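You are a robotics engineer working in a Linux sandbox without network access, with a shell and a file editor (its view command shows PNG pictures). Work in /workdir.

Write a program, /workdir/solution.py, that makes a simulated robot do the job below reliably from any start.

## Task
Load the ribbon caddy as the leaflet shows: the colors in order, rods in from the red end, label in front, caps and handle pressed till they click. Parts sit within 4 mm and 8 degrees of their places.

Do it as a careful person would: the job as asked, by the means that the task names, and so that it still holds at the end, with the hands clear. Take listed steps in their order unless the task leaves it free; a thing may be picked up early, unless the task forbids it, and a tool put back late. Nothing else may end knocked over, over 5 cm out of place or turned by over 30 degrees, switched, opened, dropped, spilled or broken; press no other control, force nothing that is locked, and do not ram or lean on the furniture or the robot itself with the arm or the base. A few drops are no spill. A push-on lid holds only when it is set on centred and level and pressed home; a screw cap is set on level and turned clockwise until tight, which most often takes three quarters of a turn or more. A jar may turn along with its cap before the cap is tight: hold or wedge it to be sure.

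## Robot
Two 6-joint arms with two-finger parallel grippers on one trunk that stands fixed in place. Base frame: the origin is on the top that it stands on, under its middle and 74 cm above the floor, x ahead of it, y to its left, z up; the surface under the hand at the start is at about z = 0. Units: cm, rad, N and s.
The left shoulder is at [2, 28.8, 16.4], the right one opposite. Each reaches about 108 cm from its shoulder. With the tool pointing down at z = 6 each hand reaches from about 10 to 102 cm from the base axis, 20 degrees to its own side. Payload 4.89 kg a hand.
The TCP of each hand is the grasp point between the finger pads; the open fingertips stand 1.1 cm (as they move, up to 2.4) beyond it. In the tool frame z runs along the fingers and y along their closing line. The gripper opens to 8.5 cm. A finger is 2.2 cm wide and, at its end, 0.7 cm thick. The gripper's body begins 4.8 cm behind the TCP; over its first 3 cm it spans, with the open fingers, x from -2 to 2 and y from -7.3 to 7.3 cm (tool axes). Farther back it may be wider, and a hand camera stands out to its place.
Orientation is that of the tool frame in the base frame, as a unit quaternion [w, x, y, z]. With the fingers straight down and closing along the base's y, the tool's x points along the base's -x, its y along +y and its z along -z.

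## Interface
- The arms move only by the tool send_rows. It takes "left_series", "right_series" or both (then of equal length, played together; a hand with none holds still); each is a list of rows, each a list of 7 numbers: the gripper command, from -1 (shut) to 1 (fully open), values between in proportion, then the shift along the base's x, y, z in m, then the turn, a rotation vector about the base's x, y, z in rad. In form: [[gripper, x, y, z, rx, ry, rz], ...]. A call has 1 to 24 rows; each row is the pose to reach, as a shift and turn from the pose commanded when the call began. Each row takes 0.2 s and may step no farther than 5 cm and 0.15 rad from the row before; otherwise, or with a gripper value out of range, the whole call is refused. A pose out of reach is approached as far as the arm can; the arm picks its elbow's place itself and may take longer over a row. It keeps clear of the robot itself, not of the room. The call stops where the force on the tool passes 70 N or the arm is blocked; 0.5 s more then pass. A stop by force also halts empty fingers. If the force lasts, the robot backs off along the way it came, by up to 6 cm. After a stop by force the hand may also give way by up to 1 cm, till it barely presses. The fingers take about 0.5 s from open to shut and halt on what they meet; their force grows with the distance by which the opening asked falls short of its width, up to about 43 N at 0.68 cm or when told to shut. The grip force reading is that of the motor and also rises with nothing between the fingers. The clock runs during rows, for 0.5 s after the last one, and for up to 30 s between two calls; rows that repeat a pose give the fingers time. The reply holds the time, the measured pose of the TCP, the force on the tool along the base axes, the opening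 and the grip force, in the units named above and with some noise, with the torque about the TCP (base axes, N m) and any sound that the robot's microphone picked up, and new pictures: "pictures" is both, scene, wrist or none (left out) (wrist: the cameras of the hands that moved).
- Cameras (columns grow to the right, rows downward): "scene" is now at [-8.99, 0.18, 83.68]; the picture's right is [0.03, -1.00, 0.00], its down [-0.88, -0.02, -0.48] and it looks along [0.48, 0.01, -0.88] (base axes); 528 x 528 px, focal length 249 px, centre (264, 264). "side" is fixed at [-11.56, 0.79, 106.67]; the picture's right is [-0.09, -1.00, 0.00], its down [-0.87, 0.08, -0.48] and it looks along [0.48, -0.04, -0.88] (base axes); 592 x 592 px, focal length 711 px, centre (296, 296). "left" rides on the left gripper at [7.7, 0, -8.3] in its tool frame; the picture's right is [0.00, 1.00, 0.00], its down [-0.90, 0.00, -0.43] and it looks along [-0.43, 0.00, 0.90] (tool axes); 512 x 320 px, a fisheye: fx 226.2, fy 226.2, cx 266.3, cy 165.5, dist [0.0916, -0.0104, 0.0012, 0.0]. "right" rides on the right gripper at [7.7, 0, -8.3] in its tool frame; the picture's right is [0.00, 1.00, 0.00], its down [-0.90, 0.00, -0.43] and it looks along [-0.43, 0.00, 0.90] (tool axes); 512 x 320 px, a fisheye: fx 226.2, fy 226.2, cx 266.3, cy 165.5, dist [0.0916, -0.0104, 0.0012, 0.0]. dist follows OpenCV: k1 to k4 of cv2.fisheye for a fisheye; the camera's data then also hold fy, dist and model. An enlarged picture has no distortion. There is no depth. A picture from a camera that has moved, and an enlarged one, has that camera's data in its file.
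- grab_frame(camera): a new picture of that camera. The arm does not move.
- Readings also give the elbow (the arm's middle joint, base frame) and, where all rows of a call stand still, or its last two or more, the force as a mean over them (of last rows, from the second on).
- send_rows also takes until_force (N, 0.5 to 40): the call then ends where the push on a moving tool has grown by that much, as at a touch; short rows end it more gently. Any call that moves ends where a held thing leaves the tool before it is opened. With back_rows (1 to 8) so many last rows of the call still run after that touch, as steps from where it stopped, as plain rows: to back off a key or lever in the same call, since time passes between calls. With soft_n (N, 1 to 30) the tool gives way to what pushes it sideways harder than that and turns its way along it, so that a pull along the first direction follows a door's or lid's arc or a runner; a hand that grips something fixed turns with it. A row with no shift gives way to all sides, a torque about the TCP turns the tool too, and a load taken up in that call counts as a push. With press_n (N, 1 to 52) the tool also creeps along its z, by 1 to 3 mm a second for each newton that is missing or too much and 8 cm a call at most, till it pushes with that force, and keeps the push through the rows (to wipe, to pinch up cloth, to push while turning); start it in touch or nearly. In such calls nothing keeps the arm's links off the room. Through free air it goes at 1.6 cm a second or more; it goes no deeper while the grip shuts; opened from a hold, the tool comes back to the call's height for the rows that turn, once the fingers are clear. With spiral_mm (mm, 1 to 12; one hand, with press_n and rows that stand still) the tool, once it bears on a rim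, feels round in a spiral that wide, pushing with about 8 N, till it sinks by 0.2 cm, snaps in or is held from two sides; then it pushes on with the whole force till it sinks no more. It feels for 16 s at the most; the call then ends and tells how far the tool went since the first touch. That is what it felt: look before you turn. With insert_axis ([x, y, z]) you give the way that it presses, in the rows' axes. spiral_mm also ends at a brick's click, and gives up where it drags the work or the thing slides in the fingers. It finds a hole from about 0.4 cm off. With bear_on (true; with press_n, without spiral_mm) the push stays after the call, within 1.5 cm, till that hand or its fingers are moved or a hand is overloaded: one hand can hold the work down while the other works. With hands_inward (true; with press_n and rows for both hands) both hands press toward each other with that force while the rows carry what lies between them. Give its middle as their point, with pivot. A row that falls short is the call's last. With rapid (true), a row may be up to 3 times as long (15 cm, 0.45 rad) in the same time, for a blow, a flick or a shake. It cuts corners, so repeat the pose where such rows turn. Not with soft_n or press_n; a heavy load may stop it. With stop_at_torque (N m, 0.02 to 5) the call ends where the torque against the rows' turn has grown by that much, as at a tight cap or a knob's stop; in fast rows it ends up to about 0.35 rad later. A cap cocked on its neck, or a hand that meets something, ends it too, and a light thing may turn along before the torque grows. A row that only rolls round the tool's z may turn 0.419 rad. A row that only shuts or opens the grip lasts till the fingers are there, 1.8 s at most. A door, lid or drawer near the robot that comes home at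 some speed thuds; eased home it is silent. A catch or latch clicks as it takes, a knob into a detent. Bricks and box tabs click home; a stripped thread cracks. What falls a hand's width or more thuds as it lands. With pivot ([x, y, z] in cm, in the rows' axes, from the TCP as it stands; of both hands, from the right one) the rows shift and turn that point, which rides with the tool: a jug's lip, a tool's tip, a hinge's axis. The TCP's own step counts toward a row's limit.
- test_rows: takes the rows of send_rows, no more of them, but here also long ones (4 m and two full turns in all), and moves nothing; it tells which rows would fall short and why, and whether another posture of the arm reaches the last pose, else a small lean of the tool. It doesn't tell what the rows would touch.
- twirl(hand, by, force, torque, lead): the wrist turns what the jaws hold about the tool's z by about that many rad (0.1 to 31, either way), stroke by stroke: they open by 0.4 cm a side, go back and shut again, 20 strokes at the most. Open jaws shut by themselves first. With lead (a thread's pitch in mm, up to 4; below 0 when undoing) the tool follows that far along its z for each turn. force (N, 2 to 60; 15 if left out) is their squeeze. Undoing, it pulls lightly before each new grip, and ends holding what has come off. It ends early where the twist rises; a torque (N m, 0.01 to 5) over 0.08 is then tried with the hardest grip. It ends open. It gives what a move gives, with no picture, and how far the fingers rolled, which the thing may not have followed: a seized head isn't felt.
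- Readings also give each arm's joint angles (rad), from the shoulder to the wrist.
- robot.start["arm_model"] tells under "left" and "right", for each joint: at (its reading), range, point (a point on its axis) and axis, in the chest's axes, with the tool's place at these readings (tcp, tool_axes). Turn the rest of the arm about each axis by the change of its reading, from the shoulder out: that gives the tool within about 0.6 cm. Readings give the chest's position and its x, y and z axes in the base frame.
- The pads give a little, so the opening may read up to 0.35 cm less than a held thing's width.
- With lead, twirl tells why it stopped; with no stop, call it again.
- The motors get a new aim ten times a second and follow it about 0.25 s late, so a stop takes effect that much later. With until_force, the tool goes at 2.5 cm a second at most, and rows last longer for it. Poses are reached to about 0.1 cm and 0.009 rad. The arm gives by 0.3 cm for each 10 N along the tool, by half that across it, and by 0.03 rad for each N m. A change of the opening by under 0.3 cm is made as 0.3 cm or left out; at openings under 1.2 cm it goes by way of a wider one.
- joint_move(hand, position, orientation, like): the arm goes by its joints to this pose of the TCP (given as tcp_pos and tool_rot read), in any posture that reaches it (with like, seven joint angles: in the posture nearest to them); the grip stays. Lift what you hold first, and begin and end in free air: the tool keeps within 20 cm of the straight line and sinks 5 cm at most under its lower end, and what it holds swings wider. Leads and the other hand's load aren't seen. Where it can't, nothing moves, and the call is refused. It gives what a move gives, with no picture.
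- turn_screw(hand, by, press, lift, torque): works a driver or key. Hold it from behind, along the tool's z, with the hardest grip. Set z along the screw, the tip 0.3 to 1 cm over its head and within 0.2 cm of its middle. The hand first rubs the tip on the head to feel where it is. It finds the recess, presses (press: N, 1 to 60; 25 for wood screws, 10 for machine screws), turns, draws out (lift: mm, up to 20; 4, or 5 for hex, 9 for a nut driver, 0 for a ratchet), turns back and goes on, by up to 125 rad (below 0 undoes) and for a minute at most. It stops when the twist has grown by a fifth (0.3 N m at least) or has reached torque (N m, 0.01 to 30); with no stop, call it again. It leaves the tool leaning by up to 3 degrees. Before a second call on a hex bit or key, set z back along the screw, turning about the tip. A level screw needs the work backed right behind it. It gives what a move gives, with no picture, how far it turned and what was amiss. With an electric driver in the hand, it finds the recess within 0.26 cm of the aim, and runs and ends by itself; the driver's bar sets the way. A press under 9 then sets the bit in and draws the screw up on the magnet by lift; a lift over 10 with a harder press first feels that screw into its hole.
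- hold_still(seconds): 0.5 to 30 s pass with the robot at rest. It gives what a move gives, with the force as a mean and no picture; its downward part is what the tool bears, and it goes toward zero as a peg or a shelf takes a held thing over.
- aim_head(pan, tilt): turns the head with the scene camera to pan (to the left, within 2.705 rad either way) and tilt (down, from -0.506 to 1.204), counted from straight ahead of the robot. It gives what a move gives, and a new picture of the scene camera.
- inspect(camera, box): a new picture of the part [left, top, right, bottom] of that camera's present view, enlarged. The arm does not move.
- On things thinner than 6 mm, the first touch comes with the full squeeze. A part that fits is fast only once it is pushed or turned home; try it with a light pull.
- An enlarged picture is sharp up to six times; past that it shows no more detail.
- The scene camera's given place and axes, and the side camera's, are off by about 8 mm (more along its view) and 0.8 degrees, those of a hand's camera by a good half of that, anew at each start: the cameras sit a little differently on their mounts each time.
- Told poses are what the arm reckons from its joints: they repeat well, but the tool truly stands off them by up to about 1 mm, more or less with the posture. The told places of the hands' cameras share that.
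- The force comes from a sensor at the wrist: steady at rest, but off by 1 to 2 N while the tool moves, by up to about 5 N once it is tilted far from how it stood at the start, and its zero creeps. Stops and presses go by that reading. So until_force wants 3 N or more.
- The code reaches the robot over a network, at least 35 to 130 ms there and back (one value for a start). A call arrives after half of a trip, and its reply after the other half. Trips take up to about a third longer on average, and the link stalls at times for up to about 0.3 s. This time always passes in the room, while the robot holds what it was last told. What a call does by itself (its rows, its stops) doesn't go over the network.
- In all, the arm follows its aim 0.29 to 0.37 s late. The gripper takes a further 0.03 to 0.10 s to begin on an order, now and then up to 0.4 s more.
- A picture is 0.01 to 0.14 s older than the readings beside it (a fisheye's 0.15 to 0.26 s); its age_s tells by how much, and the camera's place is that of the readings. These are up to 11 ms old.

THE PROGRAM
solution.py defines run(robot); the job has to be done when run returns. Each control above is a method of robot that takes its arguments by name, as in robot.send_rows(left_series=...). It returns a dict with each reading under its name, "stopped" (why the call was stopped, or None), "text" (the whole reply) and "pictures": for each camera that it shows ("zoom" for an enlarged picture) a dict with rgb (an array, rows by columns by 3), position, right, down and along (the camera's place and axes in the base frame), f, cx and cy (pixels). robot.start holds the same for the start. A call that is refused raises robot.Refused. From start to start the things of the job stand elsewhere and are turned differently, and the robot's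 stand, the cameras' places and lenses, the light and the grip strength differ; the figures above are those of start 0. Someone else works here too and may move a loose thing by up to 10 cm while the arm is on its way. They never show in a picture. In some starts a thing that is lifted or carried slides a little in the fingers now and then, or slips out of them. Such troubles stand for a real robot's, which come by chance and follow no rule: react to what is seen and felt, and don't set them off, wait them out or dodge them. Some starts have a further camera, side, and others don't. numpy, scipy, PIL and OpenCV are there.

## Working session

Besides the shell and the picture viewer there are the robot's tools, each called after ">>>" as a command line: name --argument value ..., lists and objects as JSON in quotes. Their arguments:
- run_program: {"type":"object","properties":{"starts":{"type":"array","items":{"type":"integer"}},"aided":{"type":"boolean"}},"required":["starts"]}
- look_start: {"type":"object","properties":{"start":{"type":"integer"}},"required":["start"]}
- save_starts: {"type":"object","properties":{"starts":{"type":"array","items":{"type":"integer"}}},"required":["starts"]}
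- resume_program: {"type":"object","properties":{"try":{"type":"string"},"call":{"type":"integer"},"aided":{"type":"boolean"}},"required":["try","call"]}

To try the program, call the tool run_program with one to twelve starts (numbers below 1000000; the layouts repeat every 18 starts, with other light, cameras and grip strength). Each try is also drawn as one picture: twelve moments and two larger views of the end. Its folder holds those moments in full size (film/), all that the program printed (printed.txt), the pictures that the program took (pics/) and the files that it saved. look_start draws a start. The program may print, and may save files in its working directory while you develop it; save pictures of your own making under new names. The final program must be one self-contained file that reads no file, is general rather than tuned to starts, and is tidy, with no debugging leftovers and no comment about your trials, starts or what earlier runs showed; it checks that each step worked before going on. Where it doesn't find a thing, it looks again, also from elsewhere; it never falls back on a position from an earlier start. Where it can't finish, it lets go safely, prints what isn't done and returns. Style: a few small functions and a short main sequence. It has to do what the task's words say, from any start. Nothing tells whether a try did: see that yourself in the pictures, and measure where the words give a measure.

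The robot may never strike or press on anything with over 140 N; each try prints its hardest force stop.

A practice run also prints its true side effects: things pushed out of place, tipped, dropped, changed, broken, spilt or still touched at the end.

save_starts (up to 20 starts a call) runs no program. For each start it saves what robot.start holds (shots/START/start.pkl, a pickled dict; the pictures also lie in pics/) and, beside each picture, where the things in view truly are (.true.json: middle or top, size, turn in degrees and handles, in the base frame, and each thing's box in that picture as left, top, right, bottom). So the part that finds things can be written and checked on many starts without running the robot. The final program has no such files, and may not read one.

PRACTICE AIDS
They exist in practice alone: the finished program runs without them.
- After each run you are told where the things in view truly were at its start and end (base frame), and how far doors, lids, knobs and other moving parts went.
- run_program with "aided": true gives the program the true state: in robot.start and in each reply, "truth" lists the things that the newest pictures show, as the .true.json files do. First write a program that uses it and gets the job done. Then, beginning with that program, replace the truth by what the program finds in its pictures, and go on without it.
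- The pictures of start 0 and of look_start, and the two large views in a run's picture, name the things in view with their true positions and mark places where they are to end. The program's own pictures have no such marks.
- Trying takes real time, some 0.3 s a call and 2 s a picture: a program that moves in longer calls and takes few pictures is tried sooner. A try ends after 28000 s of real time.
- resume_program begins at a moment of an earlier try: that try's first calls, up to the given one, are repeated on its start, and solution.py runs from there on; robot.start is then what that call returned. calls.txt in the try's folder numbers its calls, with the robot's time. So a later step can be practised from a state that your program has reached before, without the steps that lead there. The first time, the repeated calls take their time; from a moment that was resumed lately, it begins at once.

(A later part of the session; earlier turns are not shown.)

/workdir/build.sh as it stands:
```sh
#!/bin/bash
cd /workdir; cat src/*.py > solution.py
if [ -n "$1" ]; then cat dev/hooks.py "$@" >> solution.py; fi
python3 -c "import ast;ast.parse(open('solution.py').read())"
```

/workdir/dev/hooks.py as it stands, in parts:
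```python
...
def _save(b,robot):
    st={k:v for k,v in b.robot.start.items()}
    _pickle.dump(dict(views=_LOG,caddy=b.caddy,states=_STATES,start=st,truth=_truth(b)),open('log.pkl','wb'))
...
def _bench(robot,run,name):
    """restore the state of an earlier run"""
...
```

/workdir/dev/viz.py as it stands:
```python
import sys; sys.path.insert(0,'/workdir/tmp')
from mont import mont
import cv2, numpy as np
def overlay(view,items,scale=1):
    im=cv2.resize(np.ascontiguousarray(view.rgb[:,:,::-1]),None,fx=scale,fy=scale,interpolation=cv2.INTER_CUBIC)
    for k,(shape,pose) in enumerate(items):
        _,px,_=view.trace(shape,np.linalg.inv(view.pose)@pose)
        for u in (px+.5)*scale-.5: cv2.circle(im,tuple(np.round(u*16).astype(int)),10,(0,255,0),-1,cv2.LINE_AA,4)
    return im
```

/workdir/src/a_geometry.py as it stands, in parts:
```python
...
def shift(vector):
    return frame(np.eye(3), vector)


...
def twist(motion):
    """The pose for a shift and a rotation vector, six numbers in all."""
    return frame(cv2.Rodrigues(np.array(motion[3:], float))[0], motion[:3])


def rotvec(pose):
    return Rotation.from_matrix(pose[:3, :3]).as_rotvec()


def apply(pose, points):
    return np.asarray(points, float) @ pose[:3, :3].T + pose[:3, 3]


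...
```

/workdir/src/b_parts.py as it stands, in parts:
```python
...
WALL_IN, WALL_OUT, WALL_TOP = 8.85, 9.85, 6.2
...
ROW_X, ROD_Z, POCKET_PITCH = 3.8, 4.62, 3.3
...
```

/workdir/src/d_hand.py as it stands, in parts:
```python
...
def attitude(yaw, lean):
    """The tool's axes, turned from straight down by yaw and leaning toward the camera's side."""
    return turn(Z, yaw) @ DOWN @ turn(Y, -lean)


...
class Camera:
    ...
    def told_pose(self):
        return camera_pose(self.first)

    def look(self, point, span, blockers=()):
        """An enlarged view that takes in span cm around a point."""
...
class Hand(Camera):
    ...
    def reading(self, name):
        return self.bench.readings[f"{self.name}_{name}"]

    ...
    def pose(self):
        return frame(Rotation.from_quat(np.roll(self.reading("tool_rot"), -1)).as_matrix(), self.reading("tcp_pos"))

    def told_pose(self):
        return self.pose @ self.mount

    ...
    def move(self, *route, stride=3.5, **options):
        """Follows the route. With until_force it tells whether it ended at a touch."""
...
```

```bash
cd /workdir && cat src/f_bench.py src/g_taking.py
```

```text
# ---------------------------------------------------------------- the workplace

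class Bench:
    """The robot and what it knows of the things before it."""

    def __init__(self, robot):
        self.robot, self.readings = robot, dict(robot.start)
        self.left, self.right = self.hands = Hand(self, "left", 1), Hand(self, "right", -1)
        self.head = Camera(self, "scene")
        self.caddy, self.fixtures = None, []
        self.reels = [Part(f"{colour} reel", REELS) for colour in BACK_ROW + FRONT_ROW]
        self.rods, self.caps = [Part("rod", RODS) for _ in range(2)], [Part("cap", CAPS) for _ in range(2)]
        self.handle, self.label = Part("handle", HANDLES), Part("label", LABELS)
        self.parts = [*self.reels, *self.rods, *self.caps, self.handle, self.label]

    def call(self, control, **arguments):
        reply = getattr(self.robot, control)(**arguments)
        self.readings.update(reply)
        return reply

    def other(self, hand):
        return self.left if hand is self.right else self.right

    def holder(self, part):
        return next((hand for hand in self.hands if hand.load is part), None)

    def obstacles(self, hand, ignore=None):
        solids = [MAST, *self.other(hand).solids(), *moved(CADDY.solids + self.fixtures, self.caddy)]
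        for part in self.parts:
            if part.pose is not None and part is not ignore:
                solids += moved(part.kind.shape.solids + ([] if part.seated else part.kind.stands), part.pose)
        return solids

    def room(self, hand, poses, width=None, ignore=None):
        """The least gap between the hand, at any of these poses, and the things around it."""
        bulk, solids = hand.bulk(width or max(hand.width, hand.reading("opening"))), self.obstacles(hand, ignore)
        floor = np.where(bulk[:, 2] < -4, MAT_TOP, -1)
        return min(min(gap(solids, apply(pose, bulk)), (apply(pose, bulk)[:, 2] - floor).min()) for pose in poses)

    def route(self, hand, goal, *onward):
        """The lowest way through free air to a goal from which the onward poses are in reach, or None."""
        here = hand.pose
        if hand.arm.cramped(goal):
            return None
        wanted = min(1.5, self.room(hand, [here, goal]) - 0.1)
        for stops in ([here, goal], [here, placed(here, hand.hub), placed(goal, hand.hub), goal]):
            for height in (7, 12, 17, 23, 30):
                route = [raised(stop, height) for stop in stops] + [goal]
                if (self.room(hand, steps([here, *route], 2.5)) > wanted
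                        and hand.reaches([*route, *onward], self.obstacles(hand))):
                    return route
        return None

    def travel(self, hand, *goals):
        """Takes the hand to the first of these goals that is free and in reach."""
        for goal in goals:
            route = self.room(hand, [goal]) > 0.1 and self.route(hand, goal)
            if route:
                hand.move(*route)
                return goal
        raise NoWay(f"the {hand.name} hand finds no free way")

    def park(self, hand):
        self.travel(hand, *(self.caddy @ placed(DOWN, [x, y * hand.side, 24]) for x, y in ((8, 35), (12, 30))))

    def regard(self, hand, point, distance, span, blockers):
        """Moves a hand's camera over a point and takes a view of it."""
        poses = [hand.viewpoint(point, attitude(-yaw * hand.side, lean), distance)
                 for yaw in (0, 45, -45, 90, -90) for lean in (0, -20, 20)]
        self.travel(hand, *(pose for pose in poses if self.room(hand, [pose]) > 2))
        return hand.look(point, span, blockers)


def upright(pose):
    return pointing(Z, pose[:3, 0], [*pose[:2, 3], 0])


def sight_caddy(view, guess, radius):
    """The caddy's pose as one view shows it."""
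    turns = range(-30, 31, 3) if radius > 10 else (-2, 0, 2)
    poses = [guess @ shift(z * Z) @ turn(Z, degrees) for degrees in turns for z in (-1.2, -0.6, 0, 0.6, 1.2)]
    rough = scan(CADDY, view, poses, radius, 0.2, plane=guess @ shift(5 * Z))[0].pose
    return best(fit(CADDY, [view], rough @ shift(nudge), [1, 1, 1, 0.02, 0.02, 0.02], (10, 6, 4, 3, 2))
                for nudge in (0 * X, 0.6 * X, -0.6 * X, 0.7 * Z, -0.7 * Z))


def find_caddy(bench):
    """Finds the caddy roughly with the head's camera, and the leaflet and the wall behind it."""
    for middle, span in (([33, 0, 3], 70), ([33, 20, 3], 70), ([33, -20, 3], 70)):
        seen = sight_caddy(bench.head.look(middle, span), shift([*middle[:2], 0]), 25)
        if seen.quality > 0.5:
            break
    else:
        raise Trouble("the caddy is not in sight")
    guess = seen.pose @ shift(14.7 * X) @ turn(Y, 30)
    view = bench.head.look(apply(guess, 12 * Z), 75)
    rough = scan(LEAFLET, view, [guess], 15, 0.25, plane=guess @ shift(15 * Z) @ turn(Y, -90))[0].pose
    leaflet = fit(LEAFLET, [view], rough, [1, 1, 0.5, 0.01, 0.02, 0.03], (10, 6, 4, 3)).pose
    bench.caddy = upright(seen.pose)
    bench.fixtures = WALLS + moved(LEAFLET.solids, inv(seen.pose) @ leaflet)


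def solve_mount(views, caddy):
    """The correction to a camera's pose and the caddy's pose that suit these views of it."""
    traces = []
    for view in views:
        seen = sight_caddy(view, caddy, 6)
        if seen.quality > 0.62:
            caddy = upright(seen.pose)
            traces.append((view, *view.trace(CADDY, inv(view.pose) @ seen.pose)[:2]))
    spread = np.array([0.5, 0.5, 0.5, 0.01, 0.01, 0.01, 3, 3, 0.05, 0.001, 0.001, 0.1])

    def relative(x, view):
        return inv(view.pose @ twist(x[:6])) @ caddy @ twist(x[6:])

    def cost(x):
        misses = [view.project(apply(relative(x * spread, view), points)) - pixels for view, points, pixels in traces]
        return np.concatenate([x, *(0.15 * miss.ravel() for miss in misses)])

    rough = least_squares(cost, np.zeros(12)).x * spread
    fine, quality = refine(CADDY, views, lambda x, view: relative(rough + x, view), 0.3 * spread, (4, 3, 2))
    return twist((rough + fine)[:6]), Fit(caddy @ twist((rough + fine)[6:]), quality)


def calibrate(bench, hand):
    """Views the caddy from several sides; finds the hand camera's correction and the caddy's pose."""
    middle, views = apply(bench.caddy, 4 * Z), []
    for distance in (30, 27, 33):
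        for yaw, lean, aside in ((0, -10, 10), (0, -10, -10), (0, 10, 0), (90, 25, 0), (-90, 0, 0)):
            with contextlib.suppress(NoWay):
                axes = attitude(-yaw * hand.side, lean)
                bench.travel(hand, hand.viewpoint(middle + aside * hand.side * Y, axes, distance))
                views.append(hand.look(middle, 30))
        correction, seen = solve_mount(views, bench.caddy)
        if seen.quality > 0.55:
            hand.correction, hand.caddy, bench.caddy = correction, seen.pose, seen.pose
            return
    raise Trouble(f"the {hand.name} camera does not see the caddy well")




def relocate(bench, hand):
    """Finds the caddy again, since it slides when it is pushed; gives the view of it."""
    view = bench.regard(hand, apply(bench.caddy, 4 * Z), 28, 30, [])
    seen = fit(CADDY, [view], hand.caddy, [0.5, 0.5, 0.001, 0.0001, 0.0001, 0.03], (10, 6, 4, 3, 2))
    if seen.quality < 0.45:
        seen = sight_caddy(view, hand.caddy, 12)
        seen = fit(CADDY, [view], placed(upright(seen.pose), [*seen.pose[:2, 3], hand.caddy[2, 3]]),
                   [0.5, 0.5, 0.001, 0.0001, 0.0001, 0.03])
    print("relocate", seen.quality, (seen.pose - hand.caddy)[:3, 3], rotvec(seen.pose @ inv(hand.caddy)))
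    if seen.quality < 0.45:
        raise Trouble("the caddy is not clear")
    motion = seen.pose @ inv(hand.caddy)
    for owner in (bench, *bench.hands):
        owner.caddy = motion @ owner.caddy
    for part in bench.parts:
        if part.seated:
            part.pose = motion @ part.pose
    return view
# ---------------------------------------------------------------- finding and taking parts

Grip = namedtuple("Grip", "pose width opening")
STANDOFF = 7

# Places around the caddy that cover the mat, and those that cover the table beyond it.
NEAR_TILES = [(9, 18), (9, 35), (-11, 35), (-11, 18), (9, -18), (9, -35), (-11, -35), (-11, -18)]
FAR_TILES = [(-12, 0), (8, 0), (24, 32), (24, -32), (9, 50), (-8, 50), (9, -50), (-8, -50), (-26, 18), (-26, -18)]


def nearer_hand(bench, point):
    return bench.left if apply(inv(bench.caddy), point)[1] > 3 else bench.right


def note(bench, name, pose):
    """Enters a sighting: it is a known part seen again, or a missing one."""
    loose = [part for part in bench.parts if part.name == name and not part.seated and not bench.holder(part)]
    again = [part for part in loose if part.pose is not None and (len(loose) == 1 or apart(part.pose, pose) < 2)]
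    for part in (again or [part for part in loose if part.pose is None])[:1]:
        part.pose, part.place = pose, pose[:3, 3]


def survey(bench, point, kinds, hand=None):
    """Looks down at the table around a point and notes the parts of these kinds."""
    view = bench.regard(hand or nearer_hand(bench, point), point, 32, 34,
                        moved(CADDY.solids + bench.fixtures, bench.caddy))
    for kind in kinds:
        for name, pose in sightings(view, kind, point, 12, 6):
            note(bench, name, pose)


def search(bench, part):
    """Looks for a part until it is found, beginning where it is likeliest."""
    tiles = [apply(bench.caddy, [x, y, 2]) for x, y in NEAR_TILES + FAR_TILES]
    if part.place is not None:
        tiles = [np.array([*part.place[:2], 2]), *sorted(tiles, key=lambda tile: norm(tile - part.place))]
    for tile in tiles:
        with contextlib.suppress(NoWay):
            survey(bench, tile, [part.kind])
        if part.pose is not None:
            return
    raise Trouble(f"the {part.name} is nowhere to be seen")


def examine(bench, hand, part):
    """Takes a close look at a part; tells whether it still lies where it was last seen."""
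    before, middle, part.pose = part.pose, apply(part.pose, part.kind.shape.middle), None
    view = hand.look(middle, part.kind.span, moved(CADDY.solids, bench.caddy))
    for name, pose in sightings(view, part.kind, middle, 1.7, 1):
        if name == part.name:
            part.pose, part.place = pose, middle
    return part.pose is not None


def approach(bench, hand, part, grips):
    """Brings the open hand before a part, for the first of the grips that is free and in reach."""
    for margin in (0.8, 0.4, 0.1):
        for grip in grips(hand, part.pose):
            before = grip.pose @ shift(-STANDOFF * Z)
            if margin < bench.room(hand, steps([before, grip.pose], 2), grip.opening, part):
                route = bench.route(hand, before, grip.pose, raised(grip.pose, 12), placed(grip.pose, hand.hub))
                if route:
                    hand.width = grip.opening
                    hand.move(*route)
                    return grip
    raise NoWay(f"there is no free way to grip the {part.name}")


def take(bench, part, grips, hand=None):
    """Finds a part, grips it in one of the given ways and lifts it; gives the hand that holds it."""
    if bench.holder(part):
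        return bench.holder(part)
    for _ in range(3):
        if part.pose is None:
            search(bench, part)
        taker = hand or nearer_hand(bench, part.pose[:3, 3])
        approach(bench, taker, part, grips)
        if examine(bench, taker, part):
            break
    else:
        raise Trouble(f"the {part.name} is not clear from close by")
    grip = approach(bench, taker, part, grips)
    probe = fingertip(grip.width) - fingertip(grip.opening) + 0.1
    try:
        short = taker.push(grip.pose @ shift(probe * Z), 5)
        if short > 0.6:
            raise Trouble(f"the {taker.name} hand met something on its way to the {part.name}")
        taker.back_off(probe + np.clip(short, 0, 0.15))
        taker.grasp(part, part.pose, grip.width)
    except Trouble:
        part.pose = None
        taker.back_off(STANDOFF)
        raise
    taker.lift(5)
    return taker


def check_load(hand):
    """Looks at what a hand holds and corrects where it sits between the fingers."""
    shape, guess = hand.load.kind.shape, hand.pose @ hand.grip
    view = hand.look(guess[:3, 3], hand.load.kind.span * 0.7)
    plane = pointing(view.pose[:3, 3] - guess[:3, 3], hand.pose[:3, 0], guess[:3, 3])
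    pivot = placed(hand.pose, guess[:3, 3])
    poses = [shift(depth * plane[:3, 2]) @ pivot @ turn(Y, degrees) @ inv(pivot) @ guess
             for depth in (-0.8, -0.4, 0, 0.4, 0.8) for degrees in range(-24, 25, 6)]
    starts = [guess, scan(shape, view, poses, 1.5, 0.05, plane=plane)[0].pose]
    seen = best(fit(shape, [view], start, [0.4, 0.1, 0.4, 0.03, 0.1, 0.03], axes=hand.pose) for start in starts)
    if seen.quality < 0.3:
        raise Trouble(f"the {hand.load.name} is not clear in the {hand.name} hand")
    hand.grip = inv(hand.pose) @ seen.pose


def around(pitch, rings):
    """Offsets in a plane that cover it evenly, the smallest first."""
    marks = range(-rings, rings + 1)
    spots = [pitch * np.array([a + b / 2, b * 0.866, 0]) for a in marks for b in marks if abs(a + b) <= rings]
    return sorted(spots, key=lambda spot: (round(norm(spot), 2), math.atan2(spot[1], spot[0])))


def feel_in(hand, goals, way, slack, force=4):
    """Pushes toward each goal in turn, until the hand gets within slack of one. Way is in the tool's axes."""
    for goal in goals:
        left = way @ (inv(hand.pose) @ goal)[:3, 3]
        hand.move(hand.pose @ shift(-0.3 * way), goal @ shift(-(left + 0.3) * way))
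        if hand.push(goal @ shift(slack * way), force) < 2 * slack:
            return
    raise Trouble(f"the {hand.load.name} does not go in")
```

```bash
cd /workdir && cat src/h_reels.py src/i_rods.py src/j_caps.py src/z_main.py; for f in dev/hooks.py dev/reels.py dev/rod1.py dev/cap1.py; do echo "## $f"; cat $f; done
```

```text
# ---------------------------------------------------------------- reels

def rim_grips(hand, pose):
    """The ways to take a lying reel by its rim, the handiest first."""
    way_in = -pose[:3, 2] * np.sign(pose[2, 2])
    choices = [(yaw, lean) for yaw in range(-135, 136, 15) for lean in (0, 15, 30, 45)]
    for yaw, lean in sorted(choices, key=lambda choice: abs(choice[0] - 75) + 12 * choice[1]):
        site = pointing(way_in, attitude(-yaw * hand.side, 0)[:3, 0], pose[:3, 3])
        yield Grip(pinch(site, lean, 5, 0.6), 5, 6.6)


def hand_over(bench, giver):
    """Passes a reel that is held by its rim to the other hand, which takes it by its faces."""
    reel, taker = giver.load, bench.other(giver)

    def site():
        return pointing(giver.grip[:3, 2] * np.sign(giver.grip[2, 2]), X, giver.grip[:3, 3])

    lean = math.degrees(rotvec(site())[1])
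    meetings = [bench.caddy @ shift([x, 22 * giver.side, z + lean / 7]) @ attitude(-90 * giver.side, 45 - lean / 2)
                for x in (2, 6) for z in (12, 15, 18)]
    poses = [meeting @ inv(site()) for meeting in meetings]
    bench.travel(giver, *(pose for pose in poses if bench.room(giver, [pose]) > 2))
    check_load(giver)
    meeting = giver.pose @ site()
    grip = pinch(pointing(meeting[:3, 0], -giver.side * meeting[:3, 1], meeting[:3, 3]), 0, 1.8, -1.0)
    taker.width = 3.6
    bench.travel(taker, grip @ shift(-5 * Z))
    try:
        if taker.push(grip, 6) > 0.4:
            raise Trouble(f"the {taker.name} hand met something on its way to the {reel.name}")
        taker.grasp(reel, giver.pose @ giver.grip, 1.8)
    except Trouble:
        taker.back_off(5)
        raise
    giver.load = None
    giver.fingers(6.8)
    giver.back_off(7)
    return taker


def seat_reel(bench, reel):
    index = bench.reels.index(reel)
    seat = shift([ROW_X if index < 5 else -ROW_X, (index % 5 - 2) * POCKET_PITCH, ROD_Z])
    hand = take(bench, reel, rim_grips)
    if hand.held_width > 3:
        hand = hand_over(bench, hand)

    def goal(aside=0):
        return hand.caddy @ shift(aside * Y) @ seat @ DOWN @ shift(-hand.grip[:3, 3] * (1, 0, 1))

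    bench.travel(hand, shift(6 * Z) @ goal())
    check_load(hand)
    hand.move(shift(6 * Z) @ goal(), shift(2.5 * Z) @ goal())
    try:
        feel_in(hand, [goal(aside) for aside in (0, 0.15, -0.15, 0.3, -0.3, 0)], Z, 0.4)
        hand.release(2.5)
    finally:
        hand.lift(6)
    check_seat(hand, reel, hand.caddy @ seat @ ALONG_ROW)


def check_seat(hand, part, seat):
    """Looks whether a part sits in its place."""
    view = hand.look(seat[:3, 3], part.kind.span, moved(CADDY.solids, hand.caddy))
    seen = fit(part.kind.shape, [view], seat, [0.3, 0.3, 0.3, 0.05, 0.05, 0.001])
    print("seat", part.name, seen.quality, (inv(seat) @ seen.pose)[:3, 3], rotvec(inv(seat) @ seen.pose))
    part.pose, part.seated = seat, True




# ---------------------------------------------------------------- rods

def head_grips(hand, pose):
    """The ways to take a lying rod by its head, so that the camera looks along it."""
    for roll in (0, -10, 10, -20, 20):
        site = pointing(-Z, -pose[:3, 2], apply(pose, -Z)) @ turn(X, roll)
        yield Grip(pinch(site, 22, 2, 0.95), 2, 2.9)


def rod_seat(index):
    return shift([ROW_X * (1 - 2 * index), -WALL_OUT - HEAD_HALF, ROD_Z]) @ ALONG_ROW


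def brace(bench, hand, row, y, opening):
    """Sets the fingers' ends against one end of the caddy, to take a push that comes from the other end."""
    corner = hand.caddy @ shift([row, y * hand.side, ROD_Z])
    poses = [corner @ turn(Y, roll) @ attitude(-90 * hand.side, 30) @ shift([1.1, 0, -fingertip(opening)])
             for roll in (0, 12)]
    away = shift(2.5 * hand.side * hand.caddy[:3, 1])
    hand.width = opening
    hand.push(inv(away) @ bench.travel(hand, *(away @ pose for pose in poses)), 3)


def sight_rod(hand):
    """Looks along the held rod and corrects where it sits in the hand; gives the caddy's pose in the same view."""
    rod = hand.pose @ hand.grip
    view = hand.look(apply(rod, 6 * Z), 12)
    head = locate(ROD_HEAD, view, rod, 1, depth=0.2)
    tip = locate(ROD_END, view, head.pose @ shift(ROD_TIP * Z), 3)
    print("sight", head.quality, tip.quality, (head.pose - rod)[:3, 3], tip.pose[:3, 3] - apply(rod, ROD_TIP * Z))
    if min(head.quality, tip.quality) < 0.35:
        raise Trouble("the rod is not clear in the hand")
    seen = pointing((tip.pose - head.pose)[:3, 3], -hand.pose[:3, 1], head.pose[:3, 3])
    hand.grip = inv(hand.pose) @ seen
    return fit(CADDY, [view], hand.caddy, [0.2, 0.001, 0.2, 0.0001, 0.0001, 0.0001]).pose


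def seat_rod(bench, rod):
    hand = take(bench, rod, head_grips, bench.right)
    seat = rod_seat(bench.rods.index(rod))
    hand.grip = pointing(hand.grip[:3, 2], -Y, hand.grip[:3, 3])
    starts = [shift(-1.2 * Z) @ hand.caddy @ seat @ turn(Z, roll) @ shift(-23 * Z) for roll in (0, 12, 24)]
    bench.travel(hand, *(start @ inv(hand.grip) for start in starts))
    brace(bench, bench.left, seat[0, 3], WALL_OUT + 0.05, 3)
    caddy = sight_rod(hand)
    print("caddy", (caddy - hand.caddy)[:3, 3])
    seat = pointing(caddy[:3, 1], (hand.pose @ hand.grip)[:3, 0], (caddy @ seat)[:3, 3])
    to_tool, way, hole = inv(hand.grip), hand.grip[:3, 2], shift((HEAD_HALF + 0.5) * Z)
    feel_in(hand, [seat @ shift(aside - 20 * Z) @ to_tool for aside in around(0.25, 2)], way, 0.4)
    feel_in(hand, [seat @ hole @ twist([0, 0, 0, *aside / 19]) @ inv(hole) @ to_tool for aside in around(0.3, 2)], way, 0.3, 7)
    hand.release(2.9)
    for hand in bench.hands:
        hand.back_off(5)
    rod.pose, rod.seated = seat, True


# ---------------------------------------------------------------- caps

def cap_grips(hand, pose):
    """The ways to take a standing cap aslant, so that a quarter turn of the hand lays it level."""
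    for yaw in sorted(range(-135, 136, 15), key=lambda yaw: abs(yaw - 30)):
        site = placed(attitude(-yaw * hand.side, 0), pose[:3, 3])
        yield Grip(pinch(site, -50, 2, 0.5), 2, 3.2)


# ---------------------------------------------------------------- the job

def take_stock(bench):
    """Finds the caddy, sets up both hands' cameras on it and looks the mat over."""
    find_caddy(bench)
    for hand in bench.hands:
        bench.park(hand)
    for hand in bench.hands:
        calibrate(bench, hand)
        for x, y in NEAR_TILES:
            if y * hand.side > 0:
                survey(bench, apply(bench.caddy, [x, y, 2]), [REELS, CAPS])
        bench.park(hand)


def recover(bench):
    """After a mishap: notes what has left the fingers."""
    for hand in bench.hands:
        if hand.load and hand.fingers(0) < hand.held_width / 2:
            hand.load.place, hand.load = (hand.pose @ hand.grip)[:3, 3], None
            hand.fingers(3)


def persist(bench, step, *arguments):
    """Does a step, and begins it anew where it goes wrong."""
    for _ in range(4):
        try:
            return step(bench, *arguments)
        except Trouble as trouble:
            print(f"Trying again: {trouble}.")
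            recover(bench)
    raise Trouble("a step failed four times")
## dev/hooks.py

# ================= development hooks
import pickle as _pickle, inspect as _inspect, traceback as _tb
_LOG=[]; _TAG=['']; _N=[0]; _B=[None]
np.set_printoptions(precision=2,suppress=True,linewidth=200)
_look=Camera.look
def _truth(b):
    T=b.readings.get('truth'); return T['things'] if isinstance(T,dict) else T
def _look2(self,point,span,blockers=()):
    v=_look(self,point,span,blockers); b=self.bench
    _LOG.append(dict(tag=_inspect.stack()[1].function,step=_TAG[0],call=_N[0],cam=self.name,rgb=v.rgb,pose=v.pose,focal=v.focal,centre=v.centre,blockers=[tuple(x) for x in v.blockers],point=np.array(point),
        truth=_truth(b),tools={h.name:h.pose for h in b.hands},grips={h.name:h.grip for h in b.hands},openings={h.name:h.reading('opening') for h in b.hands},caddy=getattr(self,'caddy',None),time=b.readings['time_s'],corr=self.correction))
    return v
Camera.look=_look2
_call=Bench.call
def _call2(self,control,**k):
    _N[0]+=1; _B[0]=self
    r=_call(self,control,**k)
    snd=[(a,r[a]) for a in r if 'sound' in a or 'heard' in a]
    if snd: print('  [%d] sound'%_N[0],snd)
    if r.get('stopped') and 'as much as' not in r['stopped']: print('  [%d] stopped'%_N[0],r['stopped'])
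    return r
Bench.call=_call2
def _state(b):
    return dict(caddy=b.caddy,fixtures=[tuple(x) for x in b.fixtures],parts=[(p.pose,p.place,p.seated) for p in b.parts],call=_N[0],
        hands=[dict(correction=h.correction,caddy=h.caddy,width=h.width,grip=h.grip,held_width=h.held_width,mount=h.mount,load=b.parts.index(h.load) if h.load else None) for h in b.hands])
_STATES={}
def _mark(b,name):
    _TAG[0]=name; _STATES[name]=_state(b); print('== %s call %d t %.0f'%(name,_N[0],b.readings['time_s']))
def _save(b,robot):
    st={k:v for k,v in b.robot.start.items()}
    _pickle.dump(dict(views=_LOG,caddy=b.caddy,states=_STATES,start=st,truth=_truth(b)),open('log.pkl','wb'))
def _wrap(name,after):
    f=globals()[name]
    def g(*a,**k):
        r=f(*a,**k); after(r,*a,**k); return r
    globals()[name]=g
_cl=check_load
def check_load(hand,*a,**k):
    g=hand.grip; r=_cl(hand,*a,**k); print('  load',hand.name,'moved',(hand.grip-g)[:3,3],np.degrees(rotvec(hand.grip@inv(g))),'at',hand.grip[:3,3]); return r
_push=Hand.push
def _push2(self,goal,*a,**k):
    r=_push(self,goal,*a,**k); print('  [%d] push'%_N[0],self.name,'left %.2f'%r,'F',np.array(self.reading('wrist_force'))); return r
Hand.push=_push2

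_RESUME=None
def _bench(robot,run,name):
    """restore the state of an earlier run"""
    L=_pickle.load(open('/workdir/runs/%s/log.pkl'%run,'rb')); now=dict(robot.start)
    class R:
        start=L['start']
        def __getattr__(s,a): return getattr(robot,a)
    b=Bench(R()); b.readings.update(now); S=L['states'][name]
    b.caddy=S['caddy']; b.fixtures=[Solid(*x) for x in S['fixtures']]
    for p,(a,c,d) in zip(b.parts,S['parts']): p.pose,p.place,p.seated=a,c,d
    for h,s in zip(b.hands,S['hands']):
        for k,v in s.items(): setattr(h,k,v if k!='load' or v is None else b.parts[v])
    _N[0]=S['call']; return b
## dev/reels.py
def run(robot):
    b=Bench(robot)
    try:
        take_stock(b)
        print('missing',[p.name for p in b.parts if p.pose is None])
        for r in b.reels:
            _mark(b,r.name); persist(b,seat_reel,r)
        _mark(b,'rods')
    finally: _save(b,robot)
## dev/rod1.py
def run(robot):
    b=_bench(robot,'011_start0','rods')
    try:
        _mark(b,'rod')
        b.park(b.left)
        survey(b,apply(b.caddy,[-12.6,0,2]),[RODS]); b.rods.sort(key=lambda r:-r.pose[0,3]); b.parts[10:12]=b.rods
        for r in b.rods: _mark(b,'rod%d'%b.rods.index(r)); seat_rod(b,r)
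        _mark(b,'caps')
    finally: _save(b,robot)
## dev/cap1.py
def run(robot):
    b=_bench(robot,'011_start0','rods')
    try:
        _mark(b,'rod')
        survey(b,apply(b.caddy,[-12.6,0,2]),[RODS]); b.rods.sort(key=lambda r:-r.pose[0,3]); b.parts[10:12]=b.rods
        for r in b.rods: _mark(b,'rod%d'%b.rods.index(r)); seat_rod(b,r)
        relocate(b,b.left)
        _mark(b,'caps')
        h=take(b,b.caps[0],cap_grips,b.left); print(h.grip,h.reading('opening'))
        h.grip=pointing(h.grip[:3,2],Y,h.grip[:3,3])
        seat=shift([ROW_X,WALL_OUT+.8,ROD_Z])@ALONG_ROW
        brace(b,b.right,ROW_X,WALL_OUT+1.65,0)
        g=b.travel(h,shift(2.3*Z)@h.caddy@seat@shift(2.5*Z)@inv(h.grip)); print(g)
        h.look(apply(h.caddy@seat,[0,-1,1.5]),6)
        _mark(b,'cap0')
    finally: _save(b,robot)
```

View /workdir/start0/pics/000_side.png

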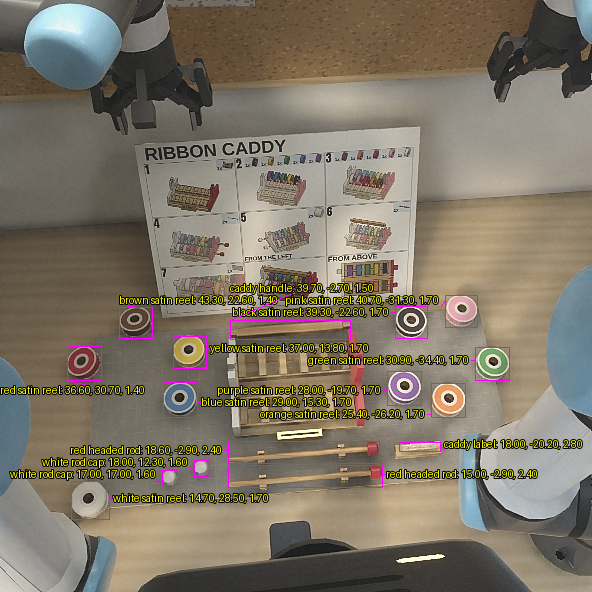

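```bash
cd /workdir && ls runs runs/020* tmp dev; cat tmp/v.py; cat dev/peek.py; cat dev/load.py; tail -40 runs/020*/printed.txt
```

```text
dev:
base0.py
cap1.py
fake.py
fitcaddy.py
fitlib.py
gather.py
hooks.py
kin.py
load.py
ortho.py
peek.py
reels.py
rod1.py
viz.py

runs:
002_start0
003_start0
004_start0
005_start0
006_start0
006_start13
006_start6
007_start0
007_start13
007_start15
007_start6
008_start18
008_start22
008_start24
008_start29
008_start31
009_start18
009_start31
010_start0
010_start13
011_start0
011_start13
012_start0
013_start0
014_start0
015_start0
016_start0
017_start0
018_start0
019_start0
020_start0

runs/020_start0:
calls.txt
film
film.png
log.pkl
printed.txt
solution.py

tmp:
a.png
b.png
ba.py
cal0.pkl
m.png
m2.png
mont.py
o1.txt
o2.txt
rows.pkl
side0.png
side1.png
t.py
t1.py
t2.py
t3.py
t4.py
t5.py
t6.py
t_load.py
t_near.py
t_near2.py
tr.py
v.py
exec(open('/workdir/dev/load.py').read())
L=load(sys.argv[1]); V=L['views']; idx=eval(sys.argv[2]) if len(sys.argv)>2 else range(len(V))
ims=[]
for i in idx:
    im=cv2.resize(np.ascontiguousarray(V[i]['rgb'][:,:,::-1]),(480,480),interpolation=cv2.INTER_AREA); cv2.putText(im,'%d %s %s'%(i,V[i]['tag'],V[i]['cam']),(4,16),0,.5,(0,255,0),1); ims.append(im)
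while len(ims)%3: ims.append(ims[0]*0)
cv2.imwrite('tmp/a.png',np.vstack([np.hstack(ims[k:k+3]) for k in range(0,len(ims),3)]))
print(len(V),V[0]['rgb'].shape)
def run(robot):
    b=_bench(robot,'017_start0','rod0'); _N[0]=0
    b.left.width=3; h=b.right; h.width=0
    head=np.array([-0.631,0.027,2.27]); P0=h.pose; L0=b.left.pose
    hole=shift(apply(P0,head)+2.3*Y)
    try:
      for yaw in (0,.2,-.2):
        for p in (0,.25,.5,.75,1.0,.6,.3,0,-.25,-.5,-.75,-1.0,-.6,-.3):
            G=hole@twist([0,0,0,p/19,0,-yaw/19])@inv(hole)@P0
            h.move(shift(-.9*Y)@h.pose,shift(-.9*Y)@G)
            z0=(apply(h.pose,head)-apply(P0,head))*10
            h.move(shift(.9*Y)@G,stride=.25,until_force=5)
            d=(apply(h.pose,head)-apply(P0,head))*10
            print(yaw,p,'back',z0,'head',d,'rot',rotvec(h.pose@inv(P0))*19,'L',(b.left.pose-L0)[1,3].round(2),'IN' if d[1]>6.5 else '')
        break
    finally: _save(b,robot)
import sys,pickle,glob,os
sys.path.insert(0,'/workdir/dev'); sys.path.insert(0,'/workdir/tmp')
exec(''.join(open(f).read() for f in sorted(glob.glob('/workdir/src/*.py'))))
from viz import overlay, mont
np.set_printoptions(precision=3,suppress=True,linewidth=200)
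def load(run):
    L=pickle.load(open(f'/workdir/runs/{run}/log.pkl','rb'))
    for d in L['views']:
        d['view']=View(d['rgb'],d['pose'],d['focal'],d['centre'],[Solid(*b) for b in d['blockers']])
    return L
def recal(L):
    for h in('left','right'):
        V=[d['view'] for d in L['views'] if d['tag'] in('calibrate','cal') and d['cam']==h]
        if not V: continue
        c,s=solve_mount(V,L['caddy'])
        for d in L['views']:
            if d['cam']==h and d['tag'] not in('calibrate','cal'): d['view'].pose=d['view'].pose@inv(d['corr'])@c
def true_of(d,key):
    return [t for t in (d['truth'] or []) if key in t['name']]
0 0 back [ 0.3 -8.7  0.3] head [0.2 0.2 0.2] rot [ 0. -0. -0.] L -0.1 
0 0.25 back [-0.   -9.14  0.22] head [ 0.11  8.56 -0.3 ] rot [ 0.27  0.01 -0.03] L -0.11 IN
0 0.5 back [-0.5  -8.57 -0.28] head [ 0.3   8.43 -0.98] rot [ 0.55  0.   -0.  ] L -0.11 IN
0 0.75 back [-0.1  -8.72 -1.04] head [-0.39  0.24 -1.51] rot [ 0.76  0.01 -0.03] L -0.01 
0 1.0 back [ 0.11 -9.67 -0.85] head [-0.27  0.98 -1.42] rot [ 1.12 -0.02 -0.01] L 0.03 
0 0.6 back [ 0.34 -9.   -0.1 ] head [ 0.1   1.34 -0.7 ] rot [ 0.65  0.   -0.  ] L 0.04 
0 0.3 back [ 0.31 -8.79 -0.14] head [ 0.03  1.52 -0.45] rot [ 0.33  0.01 -0.05] L 0.06 
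0 0 back [ 0.54 -9.25  0.64] head [0.09 2.2  0.2 ] rot [ 0.   -0.04 -0.06] L 0.07 
0 -0.25 back [ 0.26 -9.68 -0.  ] head [-0.1   1.   -0.32] rot [-0.3  -0.04  0.05] L 0.1 
0 -0.5 back [-0.57 -8.03  0.57] head [-0.18  2.54  0.36] rot [-0.46 -0.03  0.02] L 0.15 
0 -0.75 back [-0.12 -9.04  0.86] head [0.12 2.42 0.46] rot [-0.88  0.   -0.03] L 0.12 
0 -1.0 back [ 0.33 -9.25  1.18] head [-0.34  0.74  0.9 ] rot [-0.96  0.02  0.03] L 0.05 
0 -0.6 back [ 0.4  -9.47  1.74] head [-0.01  2.47  0.53] rot [-0.63  0.03 -0.02] L 0.13 
0 -0.3 back [ 0.1  -9.84  0.92] head [0.7  1.01 0.35] rot [-0.2   0.04 -0.05] L 0.13 
```

```bash
cd /workdir && cat > dev/peek.py <<'EOF'
def run(robot):
    b=_bench(robot,'017_start0','rod0'); _N[0]=0
    b.left.width=3; h=b.right; h.width=0; l=b.left
    head=np.array([-0.631,0.027,2.27]); 
    try:
      h.move(shift(-.5*Y)@h.pose); P0=h.pose
      hole=shift(apply(P0,head)+2.8*Y)
      l.move(shift(2*Y)@l.pose)
      tgt=l.caddy@shift([ROW_X,WALL_OUT+2.9,ROD_Z])@attitude(-90,43)
      l.move(tgt); l.move(shift(-.4*Y)@tgt)
      print(l.told_pose()@l.correction, apply(l.caddy,[ROW_X,WALL_OUT,ROD_Z]))
      for yaw,p in ((0,0),(0,.3),(0,.6),(0,.3),(0,0),(.3,.3),(-.3,.3),(0,-.3),(0,.3)):
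            G=hole@twist([0,0,0,p/19,0,-yaw/19])@inv(hole)@P0
            h.move(G)
            l.look(apply(l.caddy,[ROW_X,WALL_OUT,ROD_Z]),3)
            print(yaw,p,'head',(apply(h.pose,head)-apply(P0,head))*10,'rot',rotvec(h.pose@inv(P0))*19,h.reading('wrist_force'),h.reading('moment'))
    finally: _save(b,robot)
EOF
./build.sh dev/peek.py
```

```text
(no output)
```

>>> resume_program --try "017_start0" --call 406 --aided true

```text
start 0: the program ran to its end; ended at 531 s after 22 calls; force stops 0; side effects: rc rod0 is still touched; picture: runs/021_start0/film.png
truly, at the start (base frame, cm): purple satin reel middle [28.0, -19.7, 1.7], turned -90.0 degrees; blue satin reel middle [29.0, 15.3, 1.7], turned 73.0 degrees; green satin reel middle [30.9, -34.4, 1.7], turned 121.0 degrees; yellow satin reel middle [37.0, 13.8, 1.7], turned -90.0 degrees; black satin reel middle [39.3, -22.6, 1.7], turned 45.0 degrees; white satin reel middle [14.7, 28.5, 1.7], turned 116.0 degrees; pink satin reel middle [40.7, -31.3, 1.7], turned -138.0 degrees; red satin reel middle [36.6, 30.7, 1.4], turned -134.0 degrees; orange satin reel middle [25.4, -26.2, 1.7], turned -87.0 degrees; brown satin reel middle [43.3, 22.6, 1.4], turned -171.0 degrees; red headed rod middle [18.6, -2.9, 2.4], turned -180.0 degrees; red headed rod middle [15.0, -2.9, 2.4], turned -180.0 degrees; caddy label middle [18.0, -20.2, 2.8], turned -90.0 degrees; white rod cap middle [18.0, 12.3, 1.6], turned -90.0 degrees; white rod cap middle [17.0, 17.0, 1.6], turned 149.0 degrees; caddy handle middle [39.7, -2.7, 1.5], turned -90.0 degrees
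truly, at the end (base frame, cm): purple satin reel middle [33.4, 3.9, 4.6], turned 0.0 degrees; blue satin reel middle [33.4, 0.6, 4.6], turned 0.0 degrees; green satin reel middle [33.4, -2.7, 4.6], turned 180.0 degrees; yellow satin reel middle [33.4, -6.0, 4.6], turned 180.0 degrees; black satin reel middle [33.4, -9.3, 4.6], turned 0.0 degrees; white satin reel middle [25.8, 3.9, 4.6], turned 0.0 degrees; pink satin reel middle [25.8, 0.6, 4.6], turned 180.0 degrees; red satin reel middle [25.8, -2.7, 4.6], turned 180.0 degrees; orange satin reel middle [25.8, -6.0, 4.6], turned 0.0 degrees; brown satin reel middle [25.8, -9.3, 4.6], turned 180.0 degrees; red headed rod middle [33.3, -5.5, 4.6], turned 179.0 degrees; red headed rod middle [15.0, -2.9, 2.4], turned -180.0 degrees; caddy label middle [18.0, -20.2, 2.8], turned -90.0 degrees; white rod cap middle [18.0, 12.3, 1.6], turned -90.0 degrees; white rod cap middle [17.0, 17.0, 1.6], turned 149.0 degrees; caddy handle middle [39.7, -2.7, 1.5], turned -90.0 degrees
[[ 1.   -0.   -0.   33.08]
 [-0.   -0.37 -0.93 21.03]
 [ 0.    0.93 -0.37  5.47]
 [ 0.    0.    0.    1.  ]] [33.23  7.09  4.55]
0 0 head [ 0.   0.  -0.1] rot [ 0. -0. -0.] [-2.6, 1.1, -1.1] [-0.1, -0.36, -0.13]
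0 0.3 head [-0.    0.07 -0.59] rot [ 0.27  0.   -0.  ] [-2.9, 0.9, -1.6] [-0.21, -0.37, -0.14]
0 0.6 head [ 0.2   0.13 -0.88] rot [ 0.55  0.   -0.  ] [-3.0, 0.5, -2.2] [-0.18, -0.39, -0.15]
0 0.3 head [ 0.2   0.02 -0.25] rot [ 0.33  0.   -0.  ] [-2.6, 0.6, -2.1] [-0.16, -0.36, -0.14]
0 0 head [-0.1  0.   0. ] rot [ 0. -0. -0.] [-2.9, 0.7, -1.8] [-0.04, -0.38, -0.13]
0.3 0.3 head [-0.73  0.3  -0.47] rot [ 0.3  -0.02 -0.33] [-3.5, 0.8, -1.7] [-0.16, -0.38, -0.11]
-0.3 0.3 head [ 0.29  0.11 -0.65] rot [0.33 0.   0.27] [-2.9, 1.3, -0.4] [-0.14, -0.4, -0.17]
0 -0.3 head [ 0.44 -0.15  0.62] rot [-0.25  0.02  0.06] [-2.5, 1.0, -2.6] [-0.03, -0.3, -0.04]
0 0.3 head [ 0.04  0.41 -0.54] rot [ 0.22  0.02 -0.08] [-2.6, 0.6, -2.0] [-0.15, -0.43, -0.17]
```

```bash
cd /workdir && python3 tmp/v.py 021_start0
```

```text
9 (512, 512, 3)
```

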